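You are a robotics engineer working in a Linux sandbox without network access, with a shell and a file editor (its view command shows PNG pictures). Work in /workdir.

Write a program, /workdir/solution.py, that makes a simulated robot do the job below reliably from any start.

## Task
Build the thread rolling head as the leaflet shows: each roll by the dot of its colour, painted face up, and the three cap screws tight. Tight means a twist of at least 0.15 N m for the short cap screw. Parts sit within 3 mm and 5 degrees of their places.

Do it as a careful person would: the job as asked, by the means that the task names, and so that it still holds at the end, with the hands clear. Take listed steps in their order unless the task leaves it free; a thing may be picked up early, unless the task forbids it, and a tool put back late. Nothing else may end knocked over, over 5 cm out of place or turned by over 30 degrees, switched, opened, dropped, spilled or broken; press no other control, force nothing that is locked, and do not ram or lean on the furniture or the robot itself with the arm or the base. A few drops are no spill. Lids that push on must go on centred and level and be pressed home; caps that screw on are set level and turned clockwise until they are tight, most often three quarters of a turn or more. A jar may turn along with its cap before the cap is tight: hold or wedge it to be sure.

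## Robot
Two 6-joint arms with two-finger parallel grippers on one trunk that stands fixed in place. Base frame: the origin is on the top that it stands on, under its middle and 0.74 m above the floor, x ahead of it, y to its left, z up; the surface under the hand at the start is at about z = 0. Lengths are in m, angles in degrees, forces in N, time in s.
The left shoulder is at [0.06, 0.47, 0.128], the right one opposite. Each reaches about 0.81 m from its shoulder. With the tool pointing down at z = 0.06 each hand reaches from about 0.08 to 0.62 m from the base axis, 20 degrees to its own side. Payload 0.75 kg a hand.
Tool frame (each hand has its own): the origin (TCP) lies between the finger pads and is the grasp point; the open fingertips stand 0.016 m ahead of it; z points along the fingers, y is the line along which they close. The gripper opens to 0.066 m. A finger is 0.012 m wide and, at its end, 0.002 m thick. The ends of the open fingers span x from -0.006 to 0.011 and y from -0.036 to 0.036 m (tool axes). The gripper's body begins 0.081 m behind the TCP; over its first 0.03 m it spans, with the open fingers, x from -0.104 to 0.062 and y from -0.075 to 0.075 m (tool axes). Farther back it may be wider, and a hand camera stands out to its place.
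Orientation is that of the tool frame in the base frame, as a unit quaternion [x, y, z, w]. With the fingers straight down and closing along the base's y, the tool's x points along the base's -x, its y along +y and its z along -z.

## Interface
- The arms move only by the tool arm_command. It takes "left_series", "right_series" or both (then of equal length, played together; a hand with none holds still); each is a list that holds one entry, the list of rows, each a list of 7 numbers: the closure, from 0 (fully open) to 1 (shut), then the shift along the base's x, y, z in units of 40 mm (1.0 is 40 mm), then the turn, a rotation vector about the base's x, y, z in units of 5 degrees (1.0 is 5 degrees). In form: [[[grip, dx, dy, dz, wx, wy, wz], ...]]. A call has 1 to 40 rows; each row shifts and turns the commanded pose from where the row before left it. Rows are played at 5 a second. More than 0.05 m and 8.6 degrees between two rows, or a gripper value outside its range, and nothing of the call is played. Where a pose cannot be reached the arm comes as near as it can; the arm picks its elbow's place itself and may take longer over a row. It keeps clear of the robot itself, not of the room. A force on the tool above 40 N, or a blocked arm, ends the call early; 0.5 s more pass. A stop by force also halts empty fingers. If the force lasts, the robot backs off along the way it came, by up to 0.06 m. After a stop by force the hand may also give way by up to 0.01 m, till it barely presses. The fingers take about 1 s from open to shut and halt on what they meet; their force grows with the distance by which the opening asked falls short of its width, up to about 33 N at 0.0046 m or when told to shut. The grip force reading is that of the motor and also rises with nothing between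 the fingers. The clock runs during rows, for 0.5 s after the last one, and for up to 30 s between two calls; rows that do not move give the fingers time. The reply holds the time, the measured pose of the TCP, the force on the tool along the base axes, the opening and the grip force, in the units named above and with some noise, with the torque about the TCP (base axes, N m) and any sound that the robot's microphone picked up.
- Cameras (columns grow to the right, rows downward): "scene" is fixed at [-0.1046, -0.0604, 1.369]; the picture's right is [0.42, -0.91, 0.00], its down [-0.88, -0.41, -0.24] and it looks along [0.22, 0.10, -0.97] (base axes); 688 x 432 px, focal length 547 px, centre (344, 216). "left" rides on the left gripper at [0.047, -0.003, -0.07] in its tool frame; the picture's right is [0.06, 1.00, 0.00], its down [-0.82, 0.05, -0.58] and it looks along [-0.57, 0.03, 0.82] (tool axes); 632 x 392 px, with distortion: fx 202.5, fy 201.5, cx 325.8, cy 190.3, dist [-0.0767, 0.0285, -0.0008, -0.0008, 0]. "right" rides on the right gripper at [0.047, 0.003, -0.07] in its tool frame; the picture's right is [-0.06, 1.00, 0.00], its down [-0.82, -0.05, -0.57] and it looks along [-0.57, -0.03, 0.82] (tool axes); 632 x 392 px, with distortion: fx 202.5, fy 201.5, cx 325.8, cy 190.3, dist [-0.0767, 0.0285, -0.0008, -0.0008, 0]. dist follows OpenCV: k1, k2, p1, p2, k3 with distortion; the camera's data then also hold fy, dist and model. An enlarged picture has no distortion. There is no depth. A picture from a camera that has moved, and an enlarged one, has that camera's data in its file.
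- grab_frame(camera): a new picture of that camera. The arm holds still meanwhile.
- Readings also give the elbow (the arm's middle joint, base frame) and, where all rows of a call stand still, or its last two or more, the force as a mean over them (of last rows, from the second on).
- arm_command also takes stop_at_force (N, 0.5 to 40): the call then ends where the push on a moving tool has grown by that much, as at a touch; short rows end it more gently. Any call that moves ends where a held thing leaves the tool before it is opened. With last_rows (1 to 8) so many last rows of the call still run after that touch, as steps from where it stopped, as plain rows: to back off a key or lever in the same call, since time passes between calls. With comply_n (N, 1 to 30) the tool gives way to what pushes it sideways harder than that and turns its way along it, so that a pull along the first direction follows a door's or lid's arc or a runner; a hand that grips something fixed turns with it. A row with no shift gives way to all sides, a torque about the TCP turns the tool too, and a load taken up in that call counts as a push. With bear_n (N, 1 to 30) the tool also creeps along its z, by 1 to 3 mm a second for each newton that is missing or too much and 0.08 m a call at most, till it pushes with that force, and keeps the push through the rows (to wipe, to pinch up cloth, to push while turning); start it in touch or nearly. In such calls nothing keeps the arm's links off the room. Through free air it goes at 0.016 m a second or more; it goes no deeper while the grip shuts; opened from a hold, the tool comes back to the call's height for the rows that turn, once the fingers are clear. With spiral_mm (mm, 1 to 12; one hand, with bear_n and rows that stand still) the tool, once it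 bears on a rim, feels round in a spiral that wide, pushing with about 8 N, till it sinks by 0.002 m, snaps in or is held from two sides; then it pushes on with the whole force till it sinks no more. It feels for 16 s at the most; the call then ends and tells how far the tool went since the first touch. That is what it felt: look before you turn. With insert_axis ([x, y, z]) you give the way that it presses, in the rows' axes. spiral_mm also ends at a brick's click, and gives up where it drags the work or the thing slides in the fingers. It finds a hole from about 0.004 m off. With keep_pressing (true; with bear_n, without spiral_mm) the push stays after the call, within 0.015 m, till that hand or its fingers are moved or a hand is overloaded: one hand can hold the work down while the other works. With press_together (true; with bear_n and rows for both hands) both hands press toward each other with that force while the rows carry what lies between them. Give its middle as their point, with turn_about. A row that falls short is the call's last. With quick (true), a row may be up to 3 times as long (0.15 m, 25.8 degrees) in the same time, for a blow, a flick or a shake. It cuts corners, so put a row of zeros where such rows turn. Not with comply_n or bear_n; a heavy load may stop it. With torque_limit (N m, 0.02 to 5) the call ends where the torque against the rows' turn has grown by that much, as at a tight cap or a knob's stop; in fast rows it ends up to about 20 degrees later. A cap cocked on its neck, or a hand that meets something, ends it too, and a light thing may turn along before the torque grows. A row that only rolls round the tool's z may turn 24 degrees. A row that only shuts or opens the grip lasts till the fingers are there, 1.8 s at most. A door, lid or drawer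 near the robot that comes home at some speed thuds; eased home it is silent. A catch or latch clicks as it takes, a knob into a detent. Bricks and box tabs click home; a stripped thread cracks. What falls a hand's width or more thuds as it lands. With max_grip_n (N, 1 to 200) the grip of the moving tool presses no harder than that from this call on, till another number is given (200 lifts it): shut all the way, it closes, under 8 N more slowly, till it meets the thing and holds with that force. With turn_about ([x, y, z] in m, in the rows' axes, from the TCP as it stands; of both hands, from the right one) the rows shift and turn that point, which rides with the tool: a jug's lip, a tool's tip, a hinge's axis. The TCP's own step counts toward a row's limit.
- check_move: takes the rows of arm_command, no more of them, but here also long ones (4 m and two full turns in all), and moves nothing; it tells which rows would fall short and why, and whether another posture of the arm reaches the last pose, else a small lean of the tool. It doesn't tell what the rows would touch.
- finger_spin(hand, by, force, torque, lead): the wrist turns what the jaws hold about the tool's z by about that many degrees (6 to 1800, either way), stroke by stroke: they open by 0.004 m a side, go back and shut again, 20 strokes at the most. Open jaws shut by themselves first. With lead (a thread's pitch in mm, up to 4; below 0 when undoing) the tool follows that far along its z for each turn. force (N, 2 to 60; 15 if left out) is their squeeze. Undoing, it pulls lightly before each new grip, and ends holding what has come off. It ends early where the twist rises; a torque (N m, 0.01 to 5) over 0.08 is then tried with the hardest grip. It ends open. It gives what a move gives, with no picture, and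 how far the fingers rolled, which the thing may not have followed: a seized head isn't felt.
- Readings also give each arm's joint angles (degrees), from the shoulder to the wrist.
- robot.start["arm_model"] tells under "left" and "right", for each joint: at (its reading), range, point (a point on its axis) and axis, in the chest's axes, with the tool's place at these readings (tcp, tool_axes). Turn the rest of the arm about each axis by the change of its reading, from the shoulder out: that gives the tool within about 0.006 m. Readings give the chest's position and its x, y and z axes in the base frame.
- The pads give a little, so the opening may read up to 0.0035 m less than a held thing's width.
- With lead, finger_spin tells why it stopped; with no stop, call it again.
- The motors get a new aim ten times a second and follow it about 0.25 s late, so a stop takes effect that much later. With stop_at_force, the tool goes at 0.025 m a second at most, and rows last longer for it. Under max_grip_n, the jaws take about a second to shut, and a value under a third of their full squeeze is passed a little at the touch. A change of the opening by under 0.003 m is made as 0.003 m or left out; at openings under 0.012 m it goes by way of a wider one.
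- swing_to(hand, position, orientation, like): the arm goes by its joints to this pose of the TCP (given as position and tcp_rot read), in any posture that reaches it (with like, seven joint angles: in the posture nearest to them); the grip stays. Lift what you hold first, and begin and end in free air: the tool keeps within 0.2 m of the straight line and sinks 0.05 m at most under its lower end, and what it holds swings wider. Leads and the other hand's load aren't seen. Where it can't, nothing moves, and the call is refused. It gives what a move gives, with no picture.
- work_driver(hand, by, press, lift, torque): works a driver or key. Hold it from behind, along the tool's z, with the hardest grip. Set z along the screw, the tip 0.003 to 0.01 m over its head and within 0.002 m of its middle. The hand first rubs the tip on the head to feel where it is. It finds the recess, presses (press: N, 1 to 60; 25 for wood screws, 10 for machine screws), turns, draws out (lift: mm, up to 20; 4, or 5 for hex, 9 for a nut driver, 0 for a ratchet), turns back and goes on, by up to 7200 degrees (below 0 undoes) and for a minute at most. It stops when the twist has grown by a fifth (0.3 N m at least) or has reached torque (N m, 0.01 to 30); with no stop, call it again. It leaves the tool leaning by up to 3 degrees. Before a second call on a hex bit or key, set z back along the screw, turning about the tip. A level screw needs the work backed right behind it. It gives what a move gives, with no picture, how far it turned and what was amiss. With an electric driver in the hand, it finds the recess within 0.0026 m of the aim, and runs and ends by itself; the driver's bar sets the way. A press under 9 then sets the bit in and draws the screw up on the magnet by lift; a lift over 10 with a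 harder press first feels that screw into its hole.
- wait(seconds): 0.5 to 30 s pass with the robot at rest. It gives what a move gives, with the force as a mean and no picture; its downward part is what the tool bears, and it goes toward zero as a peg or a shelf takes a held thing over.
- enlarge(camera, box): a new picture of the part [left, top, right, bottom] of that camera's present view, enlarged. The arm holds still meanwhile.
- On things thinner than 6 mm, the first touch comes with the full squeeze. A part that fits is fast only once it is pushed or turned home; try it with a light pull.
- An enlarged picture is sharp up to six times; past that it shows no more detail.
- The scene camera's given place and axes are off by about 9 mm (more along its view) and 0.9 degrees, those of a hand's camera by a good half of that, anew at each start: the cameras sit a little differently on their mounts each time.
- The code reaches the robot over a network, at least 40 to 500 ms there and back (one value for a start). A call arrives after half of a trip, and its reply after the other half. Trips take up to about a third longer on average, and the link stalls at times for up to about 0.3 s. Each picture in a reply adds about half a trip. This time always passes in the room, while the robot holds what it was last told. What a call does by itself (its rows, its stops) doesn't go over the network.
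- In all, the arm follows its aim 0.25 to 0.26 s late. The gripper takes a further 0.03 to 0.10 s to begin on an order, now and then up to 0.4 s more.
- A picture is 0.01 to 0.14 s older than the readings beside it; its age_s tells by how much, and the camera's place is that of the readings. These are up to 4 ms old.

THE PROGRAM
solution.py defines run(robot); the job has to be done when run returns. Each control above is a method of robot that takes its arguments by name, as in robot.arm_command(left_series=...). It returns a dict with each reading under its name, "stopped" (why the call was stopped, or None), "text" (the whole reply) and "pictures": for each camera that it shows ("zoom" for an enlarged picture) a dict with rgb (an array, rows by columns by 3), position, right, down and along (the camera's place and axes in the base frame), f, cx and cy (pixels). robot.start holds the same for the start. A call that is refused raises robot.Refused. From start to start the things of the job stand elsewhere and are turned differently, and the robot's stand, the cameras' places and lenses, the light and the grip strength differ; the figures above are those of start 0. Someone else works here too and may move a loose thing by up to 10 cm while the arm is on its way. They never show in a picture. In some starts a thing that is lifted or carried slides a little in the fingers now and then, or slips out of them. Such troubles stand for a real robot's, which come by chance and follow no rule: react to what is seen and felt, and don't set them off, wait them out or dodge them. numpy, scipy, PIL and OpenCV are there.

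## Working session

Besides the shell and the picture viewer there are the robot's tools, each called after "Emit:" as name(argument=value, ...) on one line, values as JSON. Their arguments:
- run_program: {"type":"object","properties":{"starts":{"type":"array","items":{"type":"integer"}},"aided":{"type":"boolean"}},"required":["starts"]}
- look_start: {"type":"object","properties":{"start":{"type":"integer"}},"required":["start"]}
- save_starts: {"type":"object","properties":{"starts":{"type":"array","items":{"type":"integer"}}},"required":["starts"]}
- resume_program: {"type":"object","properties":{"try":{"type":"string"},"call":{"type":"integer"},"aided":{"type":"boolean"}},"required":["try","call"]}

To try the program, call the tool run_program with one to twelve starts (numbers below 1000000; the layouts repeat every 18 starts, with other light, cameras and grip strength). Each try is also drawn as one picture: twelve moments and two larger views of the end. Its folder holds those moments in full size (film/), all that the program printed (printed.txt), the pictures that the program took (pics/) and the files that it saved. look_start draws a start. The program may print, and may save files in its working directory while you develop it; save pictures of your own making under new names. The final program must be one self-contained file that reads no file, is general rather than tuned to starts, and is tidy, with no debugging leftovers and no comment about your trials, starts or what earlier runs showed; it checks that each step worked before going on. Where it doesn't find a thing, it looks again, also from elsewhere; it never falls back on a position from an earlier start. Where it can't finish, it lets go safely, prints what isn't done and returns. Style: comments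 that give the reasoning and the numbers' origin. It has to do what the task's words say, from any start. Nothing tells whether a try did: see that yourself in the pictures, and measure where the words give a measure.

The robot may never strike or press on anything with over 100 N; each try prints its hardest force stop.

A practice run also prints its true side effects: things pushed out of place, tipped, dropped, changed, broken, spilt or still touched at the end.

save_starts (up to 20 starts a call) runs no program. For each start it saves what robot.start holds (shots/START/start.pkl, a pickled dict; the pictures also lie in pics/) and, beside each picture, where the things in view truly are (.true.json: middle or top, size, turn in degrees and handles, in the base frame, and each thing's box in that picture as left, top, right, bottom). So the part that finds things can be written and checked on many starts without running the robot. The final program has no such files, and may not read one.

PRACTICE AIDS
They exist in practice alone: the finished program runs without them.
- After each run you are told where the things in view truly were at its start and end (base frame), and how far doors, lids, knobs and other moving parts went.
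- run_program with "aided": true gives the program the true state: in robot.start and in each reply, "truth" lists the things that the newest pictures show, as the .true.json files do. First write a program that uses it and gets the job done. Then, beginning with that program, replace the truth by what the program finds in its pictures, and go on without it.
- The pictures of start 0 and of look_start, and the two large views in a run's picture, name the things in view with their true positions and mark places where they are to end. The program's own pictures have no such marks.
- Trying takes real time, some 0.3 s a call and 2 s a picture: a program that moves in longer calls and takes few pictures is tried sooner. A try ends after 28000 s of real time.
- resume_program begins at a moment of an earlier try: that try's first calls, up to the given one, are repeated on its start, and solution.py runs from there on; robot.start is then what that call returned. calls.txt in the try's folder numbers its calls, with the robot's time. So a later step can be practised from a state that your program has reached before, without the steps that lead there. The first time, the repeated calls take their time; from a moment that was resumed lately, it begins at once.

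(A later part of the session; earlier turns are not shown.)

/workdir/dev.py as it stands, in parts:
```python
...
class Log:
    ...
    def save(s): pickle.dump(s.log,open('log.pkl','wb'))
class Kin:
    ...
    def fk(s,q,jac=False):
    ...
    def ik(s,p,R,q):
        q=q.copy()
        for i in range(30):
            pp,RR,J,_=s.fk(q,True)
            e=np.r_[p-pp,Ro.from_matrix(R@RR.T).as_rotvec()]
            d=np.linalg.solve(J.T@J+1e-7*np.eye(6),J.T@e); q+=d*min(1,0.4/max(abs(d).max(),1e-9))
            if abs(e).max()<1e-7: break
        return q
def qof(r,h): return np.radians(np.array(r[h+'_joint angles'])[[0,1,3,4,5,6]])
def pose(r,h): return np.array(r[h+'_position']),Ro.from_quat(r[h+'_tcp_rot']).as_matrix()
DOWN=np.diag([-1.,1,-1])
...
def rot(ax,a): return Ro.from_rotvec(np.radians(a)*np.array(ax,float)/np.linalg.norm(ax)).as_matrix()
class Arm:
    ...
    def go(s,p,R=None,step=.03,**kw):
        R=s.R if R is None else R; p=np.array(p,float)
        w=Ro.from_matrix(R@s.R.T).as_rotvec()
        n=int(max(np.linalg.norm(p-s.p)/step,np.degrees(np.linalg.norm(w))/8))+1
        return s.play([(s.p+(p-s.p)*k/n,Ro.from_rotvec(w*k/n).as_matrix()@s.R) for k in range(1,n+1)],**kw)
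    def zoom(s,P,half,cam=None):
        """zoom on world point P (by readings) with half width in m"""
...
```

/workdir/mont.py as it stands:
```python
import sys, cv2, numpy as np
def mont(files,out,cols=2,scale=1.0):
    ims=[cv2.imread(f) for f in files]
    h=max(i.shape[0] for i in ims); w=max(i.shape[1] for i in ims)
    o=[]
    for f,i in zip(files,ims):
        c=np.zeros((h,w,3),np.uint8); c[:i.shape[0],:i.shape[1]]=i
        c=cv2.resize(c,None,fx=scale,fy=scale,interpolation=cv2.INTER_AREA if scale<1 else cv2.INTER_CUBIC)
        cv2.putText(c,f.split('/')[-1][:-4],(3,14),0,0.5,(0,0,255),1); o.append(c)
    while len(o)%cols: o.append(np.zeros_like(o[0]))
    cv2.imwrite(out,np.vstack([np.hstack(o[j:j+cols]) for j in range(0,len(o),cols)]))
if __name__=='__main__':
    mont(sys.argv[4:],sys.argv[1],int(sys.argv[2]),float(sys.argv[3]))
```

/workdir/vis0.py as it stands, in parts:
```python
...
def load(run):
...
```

```bash
cd /workdir; cat > a4.py <<'EOF'
import pickle,sys
from dev import *
np.set_printoptions(precision=2,suppress=True,linewidth=200)
for run in ('runs/004_start14','runs/004_start13'):
    lg=pickle.load(open(run+'/log.pkl','rb')); st=lg[0][2]; h='left'
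    K=Kin(st,h); C=list(pose(st,h)); S=[];T=[];TT=[]; t0=0; Q=[]; tags=[]
    for i,(n,kw,r,tag) in enumerate(lg[:150]):
        if n!='arm_command': continue
        for row in kw[h+'_series'][0]:
            C[0]=C[0]+np.array(row[1:4])*.04; C[1]=Ro.from_rotvec(np.radians(row[4:])*5).as_matrix()@C[1]
        qr=qof(r,h); qc=K.ik(*C,qr); p,R=pose(r,h); qm=K.ik(p,R,qr); qm=(qm+qr)/2; J=K.fk(qm,True)[2]
        S.append(np.degrees(qc-qm)); T.append(J.T@np.r_[r['left_ft_force'],r['left_torque']]); TT.append((len(kw[h+'_series'][0]),r['time_s']-t0,r['real'])); t0=r['time_s']; Q.append(np.degrees(qm)); tags.append(tag)
    S=np.array(S);T=np.array(T);TT=np.array(TT); Q=np.array(Q)
    for j in range(6):
        a=np.polyfit(S[:115,j],T[:115,j],1); print(j,'Nm/deg',a,'res',np.std(T[:115,j]-np.polyval(a,S[:115,j])).round(3),'range',T[:115,j].min().round(2),T[:115,j].max().round(2))
        m=[k for k,t in enumerate(tags) if t==('hyst',j)]
        print('   slack',S[m,j]); print('   dq   ',np.diff(Q[[m[0]-1]+m,j]))
    print([tuple(TT[TT[:,0]==n].mean(0).round(2).tolist()) for n in np.unique(TT[:,0])])
EOF
python3 a4.py
```

```text
0 Nm/deg [-0.09 -0.04] res 0.245 range -0.58 0.53
   slack [-0.27 -0.43 -0.31 -0.18 -0.19 -0.34 -0.32 -0.25 -0.32 -0.22  0.03  0.    0.12  0.12  0.16  0.1   0.04  0.01 -0.27]
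   dq    [ 1.58 -0.09 -0.37 -0.38 -0.24 -0.1  -0.27 -0.32 -0.18 -1.09  0.    0.27  0.13  0.25  0.21  0.31  0.31  0.28 -0.22]
1 Nm/deg [-0.36  0.1 ] res 0.346 range -1.0 1.05
   slack [ 1.19  0.78  0.47  0.23  0.01 -0.24 -0.53 -0.73 -1.   -0.87 -0.59 -0.34 -0.08  0.17  0.43  0.67  0.71  0.56  0.11]
   dq    [ 0.78  0.16  0.05 -0.   -0.03  0.    0.03 -0.05  0.02 -1.12 -0.04  0.01 -0.01  0.   -0.01  0.01  0.21  0.39 -0.04]
2 Nm/deg [-1.25 -0.62] res 0.622 range -1.68 1.55
   slack [-0.11 -0.41 -0.37 -0.57 -0.82 -0.85 -0.87 -0.75 -1.03 -1.   -0.79 -0.53 -0.37 -0.13 -0.17 -0.21 -0.17 -0.56 -0.64]
   dq    [ 1.11  0.05 -0.29 -0.05 -0.   -0.22 -0.23 -0.37  0.03 -1.03  0.04 -0.01  0.09  0.01  0.29  0.3   0.21  0.64 -0.42]
3 Nm/deg [-0.19  0.03] res 0.107 range -0.3 0.21
   slack [ 0.43  0.06  0.24 -0.03  0.13  0.22 -0.23 -0.1   0.04 -0.09  0.31  0.51  0.55  0.14  0.36  0.45  0.52  0.61  0.17]
   dq    [ 2.72 -0.13 -0.69 -0.23 -0.66 -0.58 -0.05 -0.63 -0.64 -1.88  0.1   0.3   0.46  0.91  0.28  0.41  0.43  0.41 -0.56]
4 Nm/deg [-0.59  0.14] res 0.356 range -1.17 0.87
   slack [ 0.09  0.05  0.05 -0.15 -0.28 -0.26 -0.32  0.03  0.14 -0.21  0.32  0.43  0.2   0.25  0.27  0.18  0.18  0.42 -0.28]
   dq    [ 3.05 -0.45 -0.51 -0.3  -0.37 -0.51 -0.44 -0.85 -0.61 -1.65 -0.04  0.39  0.73  0.45  0.48  0.59  0.51  0.25 -0.29]
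5 Nm/deg [-0.02  0.  ] res 0.02 range -0.05 0.06
   slack [ 0.04 -0.46 -0.6  -0.29 -0.22 -0.44 -0.46 -0.53 -0.28 -0.41  0.09  0.1   0.18  0.09  0.05  0.06  0.13  0.16 -0.58]
   dq    [ 3.14  0.   -0.36 -0.81 -0.57 -0.28 -0.48 -0.43 -0.75 -1.87 -0.    0.49  0.42  0.59  0.54  0.49  0.43  0.48 -0.26]
[(1.0, 0.9, 0.99), (3.0, 1.7, 1.16), (5.0, 1.9, 1.65), (7.0, 2.35, 1.86), (13.0, 3.6, 2.87)]
0 Nm/deg [-0.28 -0.04] res 0.21 range -0.65 0.45
   slack [ 0.11 -0.15 -0.4  -0.27 -0.19 -0.36 -0.4  -0.36 -0.08 -0.23  0.03  0.18  0.15  0.3   0.13  0.11  0.15  0.13 -0.2 ]
   dq    [ 1.4   0.    0.01 -0.39 -0.33 -0.07 -0.21 -0.29 -0.54 -0.85 -0.    0.1   0.27  0.1   0.43  0.26  0.21  0.27 -0.18]
1 Nm/deg [-0.29  0.19] res 0.287 range -0.64 0.8
   slack [ 1.13  0.76  0.48  0.25  0.01 -0.26 -0.45 -0.62 -0.69 -0.75 -0.49 -0.19  0.06  0.31  0.55  0.78  1.    0.94  0.41]
   dq    [ 0.11  0.12  0.03 -0.02 -0.01  0.02 -0.07 -0.07 -0.18 -0.94 -0.01 -0.05  0.01 -0.    0.01  0.02  0.03  0.32  0.03]
2 Nm/deg [-1.77 -0.92] res 0.513 range -1.55 1.33
   slack [-0.3  -0.61 -0.78 -0.64 -0.83 -0.77 -0.84 -0.88 -0.73 -1.18 -0.96 -0.64 -0.38 -0.37 -0.17 -0.01 -0.26 -0.16 -0.66]
   dq    [ 1.19  0.06 -0.08 -0.39 -0.06 -0.31 -0.18 -0.21 -0.4  -0.55  0.03 -0.07 -0.01  0.24  0.05  0.09  0.5   0.15  0.  ]
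3 Nm/deg [-0.12  0.02] res 0.104 range -0.3 0.24
   slack [ 0.37 -0.19 -0.07 -0.01 -0.08 -0.19 -0.06  0.   -0.06 -0.14  0.46  0.24  0.31  0.35  0.44  0.35  0.47  0.56 -0.06]
   dq    [ 2.71  0.05 -0.61 -0.56 -0.43 -0.38 -0.64 -0.56 -0.44 -1.91 -0.1   0.72  0.43  0.46  0.41  0.59  0.38  0.41 -0.38]
4 Nm/deg [-0.3  -0.06] res 0.401 range -1.05 0.89
   slack [ 0.3  -0.29 -0.08 -0.45 -0.13 -0.39  0.14 -0.27 -0.21  0.15  0.53  0.59  0.3   0.55  0.72  0.64  0.47  0.39 -0.13]
   dq    [ 2.82  0.09 -0.71 -0.13 -0.82 -0.24 -1.04 -0.09 -0.55 -2.36  0.12  0.44  0.79  0.25  0.33  0.58  0.67  0.58 -0.47]
5 Nm/deg [-0.02 -0.  ] res 0.022 range -0.05 0.06
   slack [-0.15 -0.38 -0.56 -0.48 -0.34 -0.36 -0.44 -0.24 -0.32 -0.45  0.05  0.02  0.15 -0.1  -0.08  0.08  0.1   0.12 -0.35]
   dq    [ 3.11 -0.26 -0.32 -0.58 -0.64 -0.48 -0.42 -0.7  -0.42 -1.87  0.    0.53  0.37  0.75  0.48  0.34  0.48  0.48 -0.53]
[(1.0, 0.84, 0.95), (3.0, 1.4, 1.32), (4.0, 1.4, 1.51), (5.0, 1.6, 1.56), (7.0, 2.23, 1.87), (13.0, 3.45, 2.66)]
```

```bash
cd /workdir; cat > solution.py <<'EOF'
import sys; sys.path.insert(0,'/workdir')
from dev import *
def run(robot):
    robot=Log(robot)
    try: main(robot)
    finally: robot.save()
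def main(robot):
    T={}
    for t in robot.start['truth']: T.setdefault(t['name'],[]).append(np.array(t['centre']))
    print(T)
    B=T['rolling head body'][0]
    L=Arm(robot,'left'); Rr=Arm(robot,'right')
    def look(A,P,half,z,R=DOWN,tag=None,back=0.):
        robot.tag=tag
        A.go([A.p[0],A.p[1],max(A.p[2],.16)]); p=np.array([P[0],P[1],z])-back*R[:,2]
        A.go([p[0],p[1],.16],R); A.go(p,R); A.go(A.p); print(tag,[l for l in A.last['text'].split('\n') if 'reach' in l]); A.zoom(P,half)
    look(L,T['front plate'][0],.065,.09,tag='plate')
    look(L,T['front plate'][0],.065,.02,rot([0,1,0],-35)@DOWN,back=.08,tag='plate')
    r=T['bronze thrust ring'][0]
    look(L,r,.02,.05,tag='ring')
    robot.tag='fingers'
    L.go(L.p+[0,0,.05]); robot.enlarge(camera='left',box=[200,80,450,235])
    for g in (.5,1,0):
        L.g=g; L.go(L.p); robot.enlarge(camera='left',box=[200,80,450,235])
    s=T['roll spindle'][1]
    look(L,s,.07,.11,tag='spindles')
    look(L,s+[0,0,.01],.035,.05,rot([0,1,0],-30)@DOWN,back=.07,tag='spindle')
    look(L,B+[0,0,.0],.04,.10,tag='body')
    L.go([L.p[0],L.p[1],.16]); L.go([.3,.3,.2],DOWN)
    look(Rr,T['red thread roll'][0],.028,.06,tag='roll')
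    look(Rr,T['red thread roll'][0],.028,.02,rot([0,1,0],-40)@DOWN,back=.05,tag='roll')
    for s in T['short cap screw']:
        look(Rr,s,.02,.05+s[2],tag='screw')
    robot.tag='fingers'
    Rr.go([Rr.p[0],Rr.p[1],.16]); Rr.go([.2,-.28,.16]); robot.enlarge(camera='right',box=[200,80,450,235])
    for g in (.5,1,0):
        Rr.g=g; Rr.go(Rr.p); robot.enlarge(camera='right',box=[200,80,450,235])
EOF
```

```text
(no output)
```

Emit:
run_program(starts=[3], aided=true)

```text
start 3: the program ran to its end; ended at 95 s after 74 calls; force stops 2, the hardest at 58 N; side effects: rh key was pushed out of place; picture: runs/005_start3/film.png
truly, at the start (base frame, m): rolling head body middle [0.156, 0.161, 0.035], turned -110.0 degrees; roll spindle middle [0.417, 0.263, 0.036], turned -104.0 degrees; bronze thrust ring middle [0.19, 0.339, 0.004], turned -133.0 degrees; red thread roll middle [0.154, -0.174, 0.013], turned -14.0 degrees; roll spindle middle [0.406, 0.22, 0.036], turned -104.0 degrees; bronze thrust ring middle [0.184, 0.268, 0.004], turned 92.0 degrees; yellow thread roll middle [0.281, -0.141, 0.013], turned 140.0 degrees; roll spindle middle [0.396, 0.178, 0.036], turned -104.0 degrees; bronze thrust ring middle [0.288, 0.301, 0.004], turned -170.0 degrees; blue thread roll middle [0.157, 0.053, 0.013], turned -81.0 degrees; front plate middle [0.534, 0.382, 0.011], turned -150.0 degrees; short cap screw middle [0.359, 0.101, 0.005], turned -62.0 degrees; short cap screw middle [0.436, -0.03, 0.019], turned -91.0 degrees; short cap screw middle [0.41, -0.177, 0.005], turned 176.0 degrees; yellow hex key middle [0.435, -0.118, 0.065], turned -1.0 degrees; spindle block middle [0.406, 0.22, 0.011], turned -104.0 degrees
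truly, at the end (base frame, m): rolling head body middle [0.156, 0.161, 0.035], turned -110.0 degrees; roll spindle middle [0.417, 0.263, 0.036], turned -104.0 degrees; bronze thrust ring middle [0.19, 0.339, 0.004], turned -133.0 degrees; red thread roll middle [0.154, -0.174, 0.013], turned -14.0 degrees; roll spindle middle [0.406, 0.22, 0.036], turned -104.0 degrees; bronze thrust ring middle [0.184, 0.268, 0.004], turned 92.0 degrees; yellow thread roll middle [0.281, -0.141, 0.013], turned 140.0 degrees; roll spindle middle [0.396, 0.178, 0.036], turned -104.0 degrees; bronze thrust ring middle [0.288, 0.301, 0.004], turned -170.0 degrees; blue thread roll middle [0.157, 0.053, 0.013], turned -81.0 degrees; front plate middle [0.534, 0.382, 0.011], turned -150.0 degrees; short cap screw middle [0.359, 0.101, 0.005], turned -62.0 degrees; short cap screw middle [0.437, -0.03, 0.019], turned -91.0 degrees; short cap screw middle [0.41, -0.177, 0.005], turned 176.0 degrees; spindle block middle [0.406, 0.22, 0.011], turned -104.0 degrees; yellow hex key middle [0.435, -0.119, 0.065], turned 129.0 degrees
{'rolling head body': [array([0.156, 0.161, 0.035])], 'roll spindle': [array([0.417, 0.263, 0.036]), array([0.406, 0.22 , 0.036]), array([0.396, 0.178, 0.036])], 'bronze thrust ring': [array([0.19 , 0.339, 0.004]), array([0.184, 0.268, 0.004]), array([0.288, 0.301, 0.004])], 'red thread roll': [array([ 0.154, -0.174,  0.013])], 'yellow thread roll': [array([ 0.281, -0.141,  0.013])], 'blue thread roll': [array([0.157, 0.053, 0.013])], 'front plate': [array([0.534, 0.382, 0.011])], 'short cap screw': [array([0.359, 0.101, 0.005]), array([ 0.436, -0.03 ,  0.019]), array([ 0.41 , -0.177,  0.005])], 'yellow hex key': [array([ 0.435, -0.118,  0.065])], 'spindle block':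 [array([0.406, 0.22 , 0.011])]}
plate []
plate []
ring []
spindles []
spindle []
body []
roll []
roll []
screw []
screw []
screw []
```

```bash
cd /workdir; d=$(ls -d runs/* | tail -1); cat $d/printed.txt | cut -c1-200; ls $d/pics/*zoom.png | wc -l; python3 mont.py v/a.png 2 1 $(ls $d/pics/*zoom.png | head -10);  python3 mont.py v/b.png 2 1 $(ls $d/pics/*zoom.png | tail -n +11)
```

```text
{'rolling head body': [array([0.156, 0.161, 0.035])], 'roll spindle': [array([0.417, 0.263, 0.036]), array([0.406, 0.22 , 0.036]), array([0.396, 0.178, 0.036])], 'bronze thrust ring': [array([0.19 , 0
plate []
plate []
ring []
spindles []
spindle []
body []
roll []
roll []
screw []
screw []
screw []
19
```

View /workdir/v/a.png

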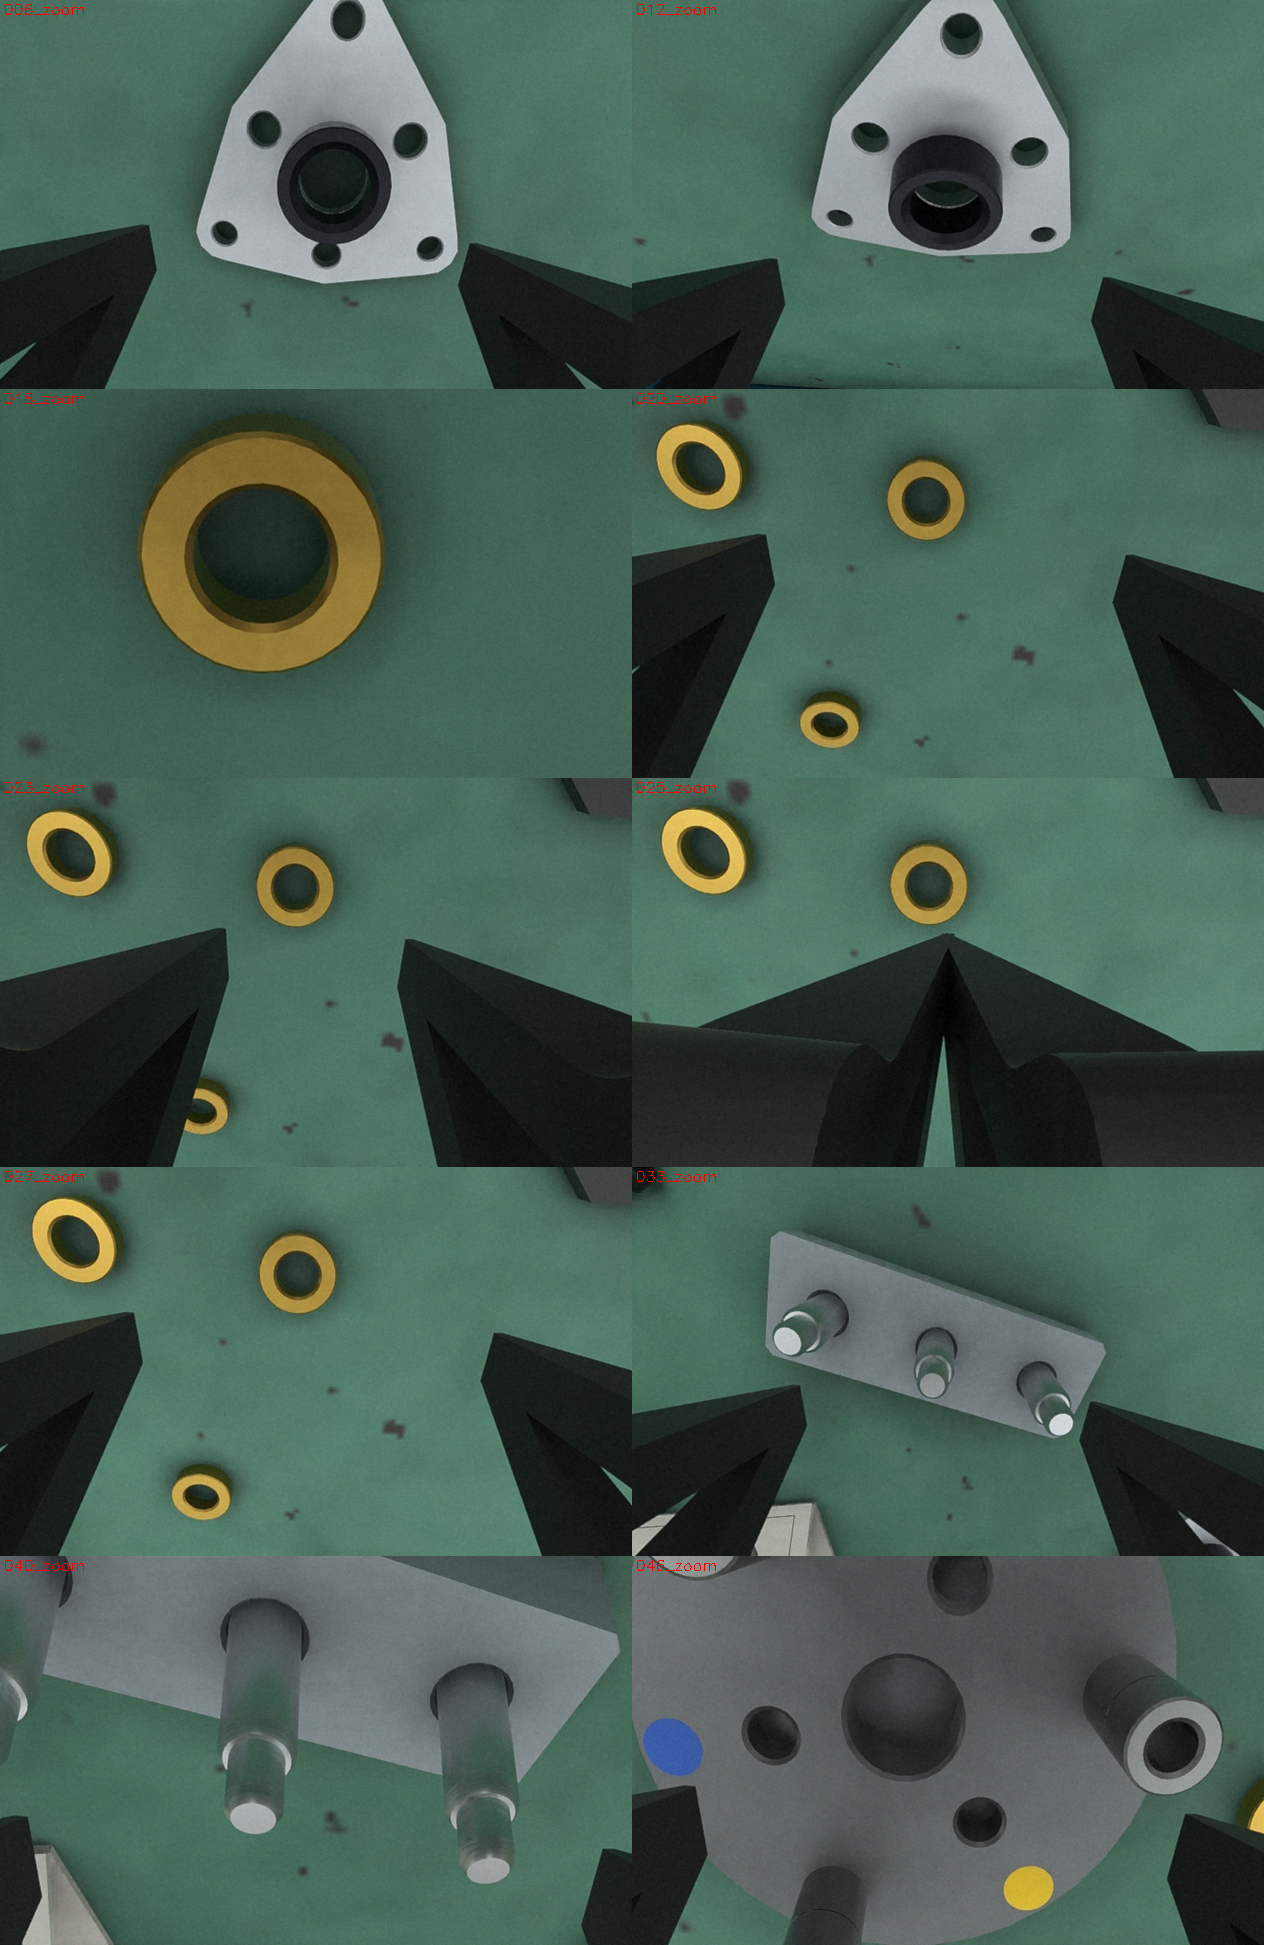

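View /workdir/v/b.png

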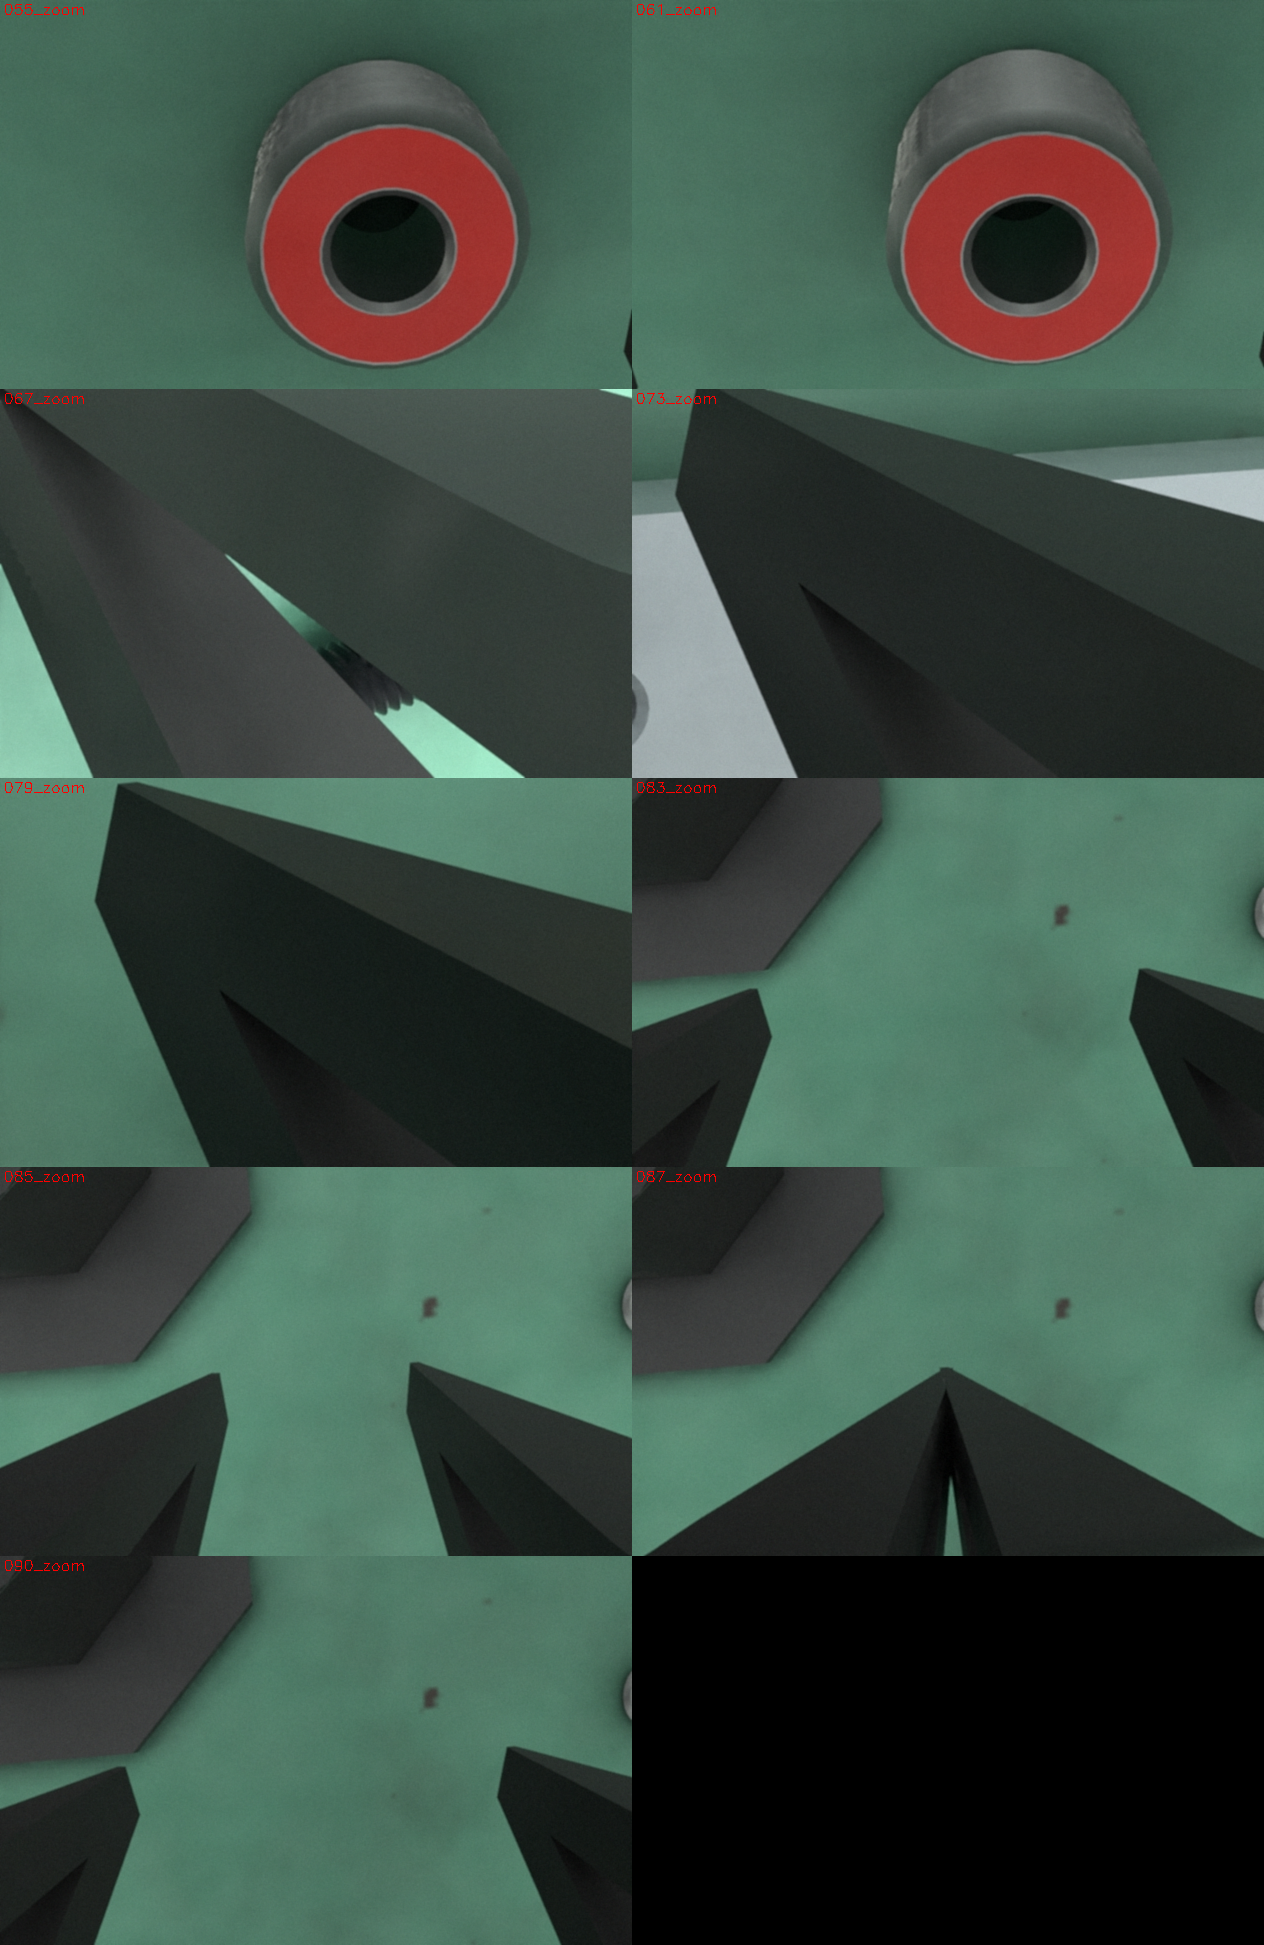

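```bash
cd /workdir
python3 -c "
import pickle,numpy as np
np.set_printoptions(precision=4,suppress=True,linewidth=200)
for i in range(18):
    s=pickle.load(open(f'shots/{i}/start.pkl','rb')); o=[]
    for h in ('left','right'):
        m=s['arm_model'][h]; P=np.array(m['point']); 
        o+=[P[1],np.linalg.norm([P[3]-P[1],P[5]-P[3],m['tcp']-P[5]],axis=1),s[h+'_position'],s[h+'_gripper_width']]
    if i<6 : print(i,s['chest position'],*o, s['pictures']['left']['f'],s['pictures']['left']['cx'],s['pictures']['left']['rgb'].shape,s['pictures']['scene']['rgb'].shape)
    else: print(i,s['left_position'],s['right_position'],s['pictures']['left']['f'],s['pictures']['right']['f'],s['pictures']['left']['rgb'].shape)
"; python3 mont.py v/a.png 4 0.55 shots/{0,1,2,3,4,5,6,7,8,9}/pics/000_{left,right}.png; python3 -c "
import cv2,numpy as np
a=cv2.imread('shots/13/pics/000_scene.png')[0:220,290:620]; b=cv2.imread('shots/6/pics/000_scene.png')[0:220,220:550];c=cv2.imread('shots/9/pics/000_scene.png')[0:220,300:630]; d=cv2.imread('shots/16/pics/000_scene.png')[30:250,200:530]
im=cv2.resize(np.vstack([np.hstack([a,b]),np.hstack([c,d])]),None,fx=2,fy=2,interpolation=cv2.INTER_CUBIC); cv2.imwrite('v/b.png',(255*(im/255)**.55).astype('u1'))"
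```

```text
0 [-0.0, -0.0001, 0.1281] [0.06 0.47 0.  ] [0.3058 0.3    0.1997] [0.3408, 0.0904, 0.2565] 0.0661 [ 0.06 -0.47  0.  ] [0.3059 0.3001 0.1998] [0.2862, -0.2071, 0.2957] 0.0661 202.5 325.8 (392, 632, 3) (432, 688, 3)
1 [0.0002, 0.0001, 0.128] [0.06 0.47 0.  ] [0.3059 0.2999 0.1997] [0.3157, 0.1585, 0.2672] 0.0659 [ 0.06 -0.47  0.  ] [0.3059 0.3    0.1997] [0.3383, -0.0994, 0.223] 0.0659 202.5 325.8 (392, 632, 3) (432, 688, 3)
2 [0.0, -0.0001, 0.1278] [0.06 0.47 0.  ] [0.3058 0.2999 0.1997] [0.3965, 0.4707, 0.2909] 0.0659 [ 0.06 -0.47  0.  ] [0.3059 0.3    0.1997] [0.3426, -0.406, 0.2968] 0.0659 202.5 325.8 (392, 632, 3) (432, 688, 3)
3 [0.0001, 0.0001, 0.1278] [0.06 0.47 0.  ] [0.3059 0.3    0.1997] [0.3195, 0.1485, 0.2232] 0.066 [ 0.06 -0.47  0.  ] [0.3059 0.2999 0.1997] [0.3361, -0.1058, 0.2227] 0.066 202.5 325.8 (392, 632, 3) (432, 688, 3)
4 [0.0001, 0.0, 0.1281] [0.06 0.47 0.  ] [0.3059 0.3    0.1997] [0.3396, 0.0934, 0.2224] 0.0661 [ 0.06 -0.47  0.  ] [0.3059 0.3    0.1997] [0.3396, -0.2432, 0.2573] 0.0661 202.5 325.8 (392, 632, 3) (432, 688, 3)
5 [0.0, 0.0001, 0.1279] [0.06 0.47 0.  ] [0.3059 0.3    0.1997] [0.2879, 0.0197, 0.2217] 0.066 [ 0.06 -0.47  0.  ] [0.3059 0.2999 0.1997] [0.3923, -0.3301, 0.2587] 0.066 202.5 325.8 (392, 632, 3) (432, 688, 3)
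6 [0.3261, 0.1343, 0.2459] [0.3214, -0.1444, 0.2221] 202.5 202.5 (392, 632, 3)
7 [0.3411, 0.0898, 0.2227] [0.32, -0.269, 0.2787] 202.5 202.5 (392, 632, 3)
8 [0.3334, 0.1141, 0.2227] [0.3466, -0.2327, 0.2616] 202.5 202.5 (392, 632, 3)
9 [0.2883, 0.0074, 0.2208] [0.3151, -0.3226, 0.2471] 202.5 202.5 (392, 632, 3)
10 [0.2875, 0.0153, 0.221] [0.4092, -0.3464, 0.257] 202.5 202.5 (392, 632, 3)
11 [0.3313, 0.1209, 0.2499] [0.3137, -0.1611, 0.2232] 202.5 202.5 (392, 632, 3)
12 [0.283, 0.0521, 0.2736] [0.3171, -0.1536, 0.2221] 202.5 202.5 (392, 632, 3)
13 [0.3321, 0.1178, 0.222] [0.2957, -0.193, 0.2963] 202.5 202.5 (392, 632, 3)
14 [0.3279, 0.1295, 0.2223] [0.3947, -0.2666, 0.2223] 202.5 202.5 (392, 632, 3)
15 [0.3398, 0.092, 0.2223] [0.2897, -0.2031, 0.288] 202.5 202.5 (392, 632, 3)
16 [0.3437, 0.0773, 0.2211] [0.3008, -0.1849, 0.2925] 202.5 202.5 (392, 632, 3)
17 [0.3494, 0.0467, 0.2216] [0.2686, -0.2296, 0.3251] 202.5 202.5 (392, 632, 3)
```

View /workdir/v/a.png

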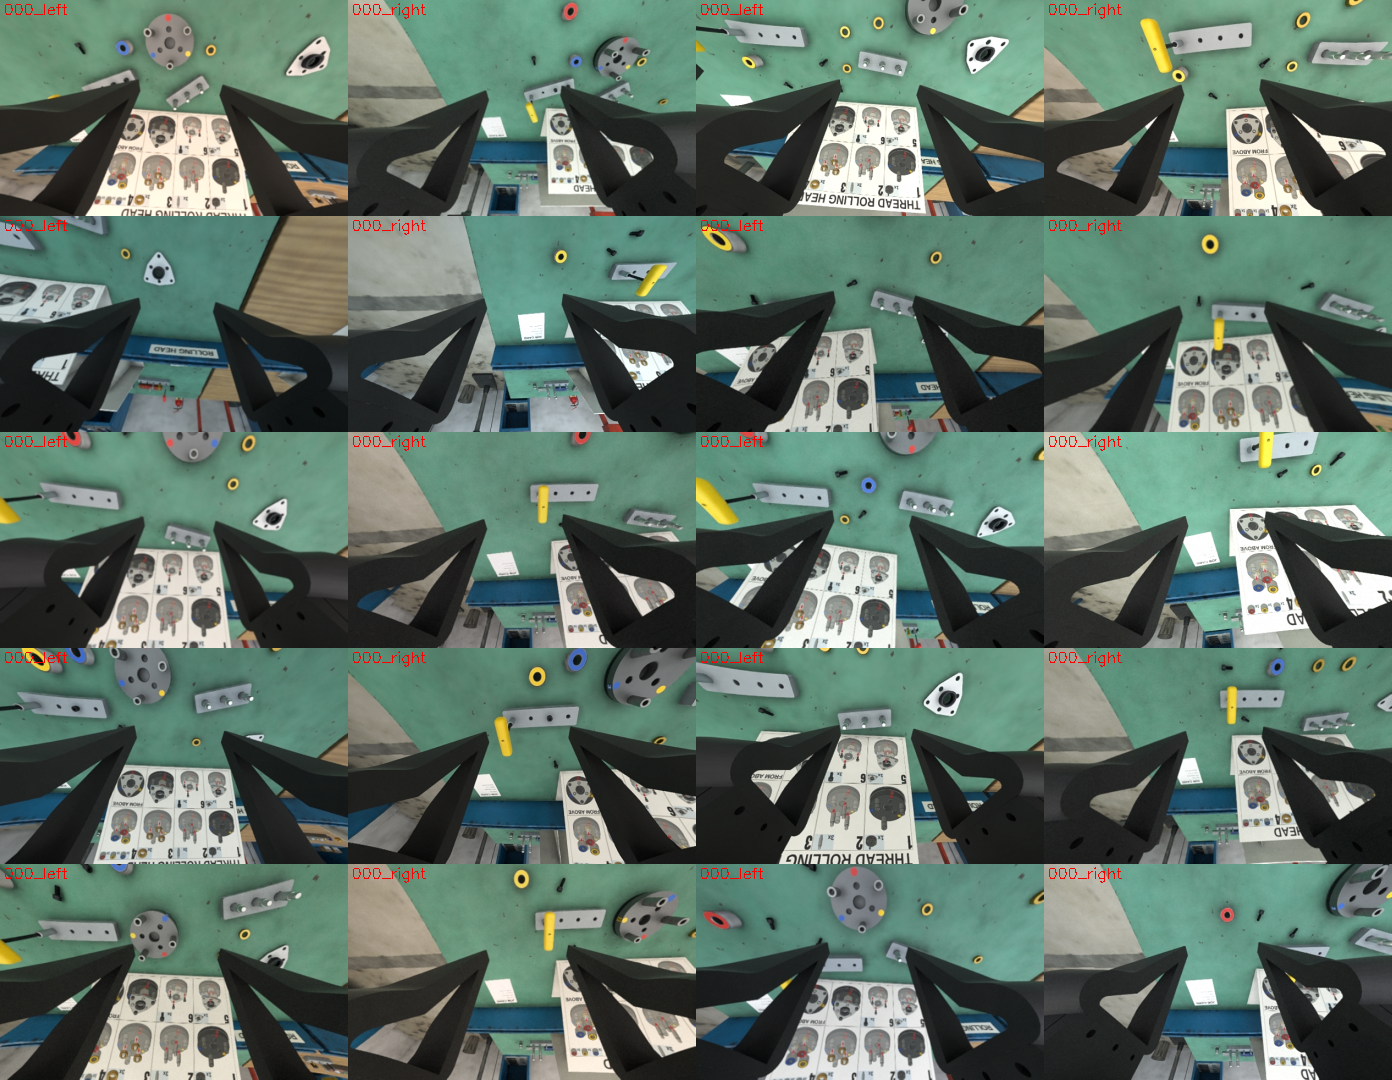

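View /workdir/v/b.png

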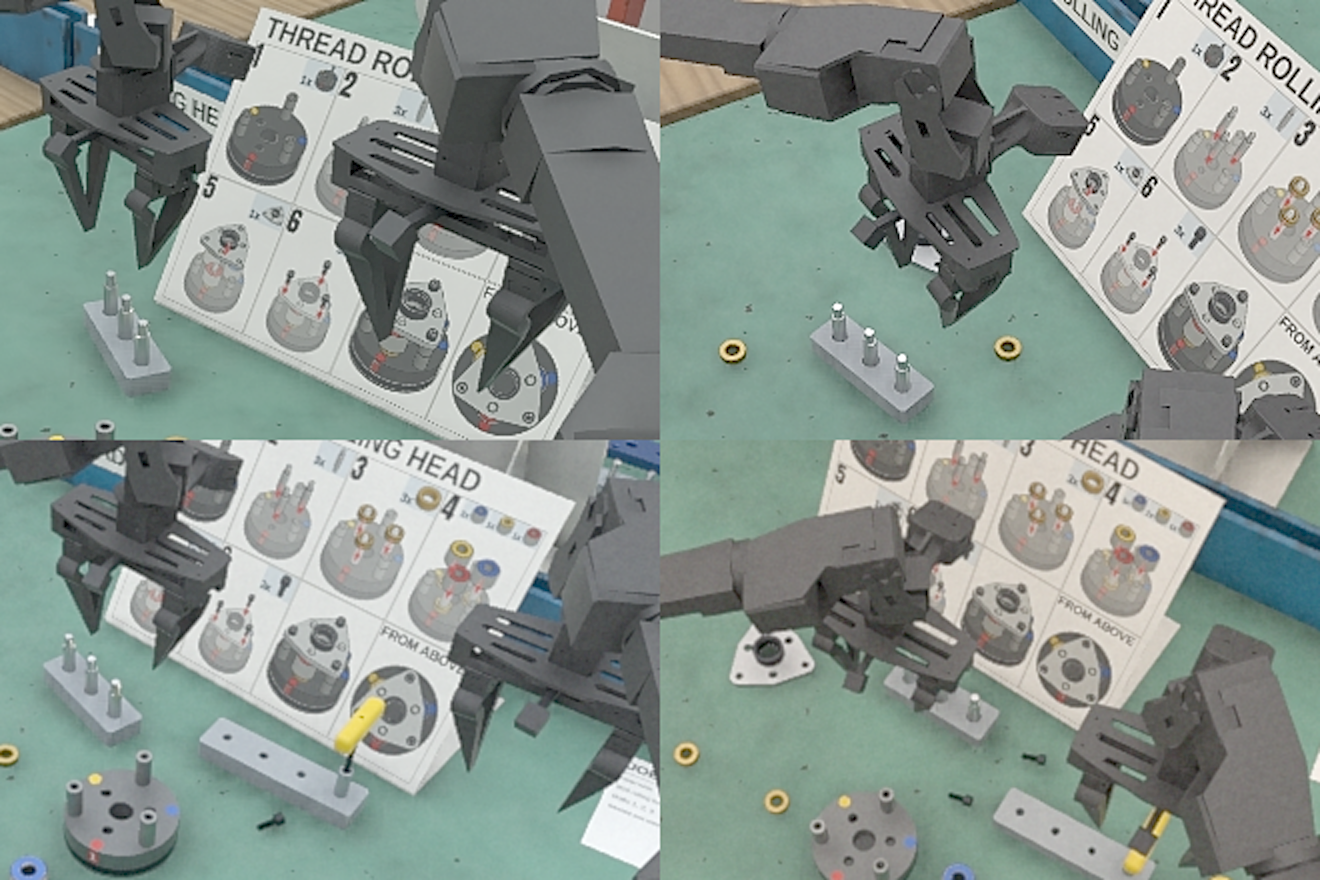

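```bash
cd /workdir; python3 -c "
import pickle,numpy as np
from scipy.spatial.transform import Rotation as Ro
np.set_printoptions(precision=5,suppress=True,linewidth=200)
for h in ('left','right'):
    M=[];Rm=[];QQ=[]
    for i in range(18):
        s=pickle.load(open(f'shots/{i}/start.pkl','rb')); p=s['pictures'][h]; m=s['arm_model'][h]
        R=np.array(m['tool_axes']).T; t=np.array(m['tcp'])+[0,0,.128]
        M.append(R.T@(p['position']-t)); Rm.append(np.array([p['right'],p['down'],p['along']])@R)
    print(np.mean(M,0),np.std(M,0)); print(np.mean(Rm,0),np.std(Rm,0).max())
"
```

```text
[ 0.04736 -0.00276 -0.06996] [0.00015 0.00012 0.00011]
[[ 0.06002  0.9982   0.00007]
 [-0.81679  0.04916 -0.57486]
 [-0.57381  0.03445  0.81825]] 0.0010869192620953443
[ 0.04724  0.00277 -0.06879] [0.00027 0.00021 0.00018]
[[-0.05961  0.9982   0.00004]
 [-0.81678 -0.04876 -0.57487]
 [-0.57385 -0.03431  0.81826]] 0.0011600098393798317
```

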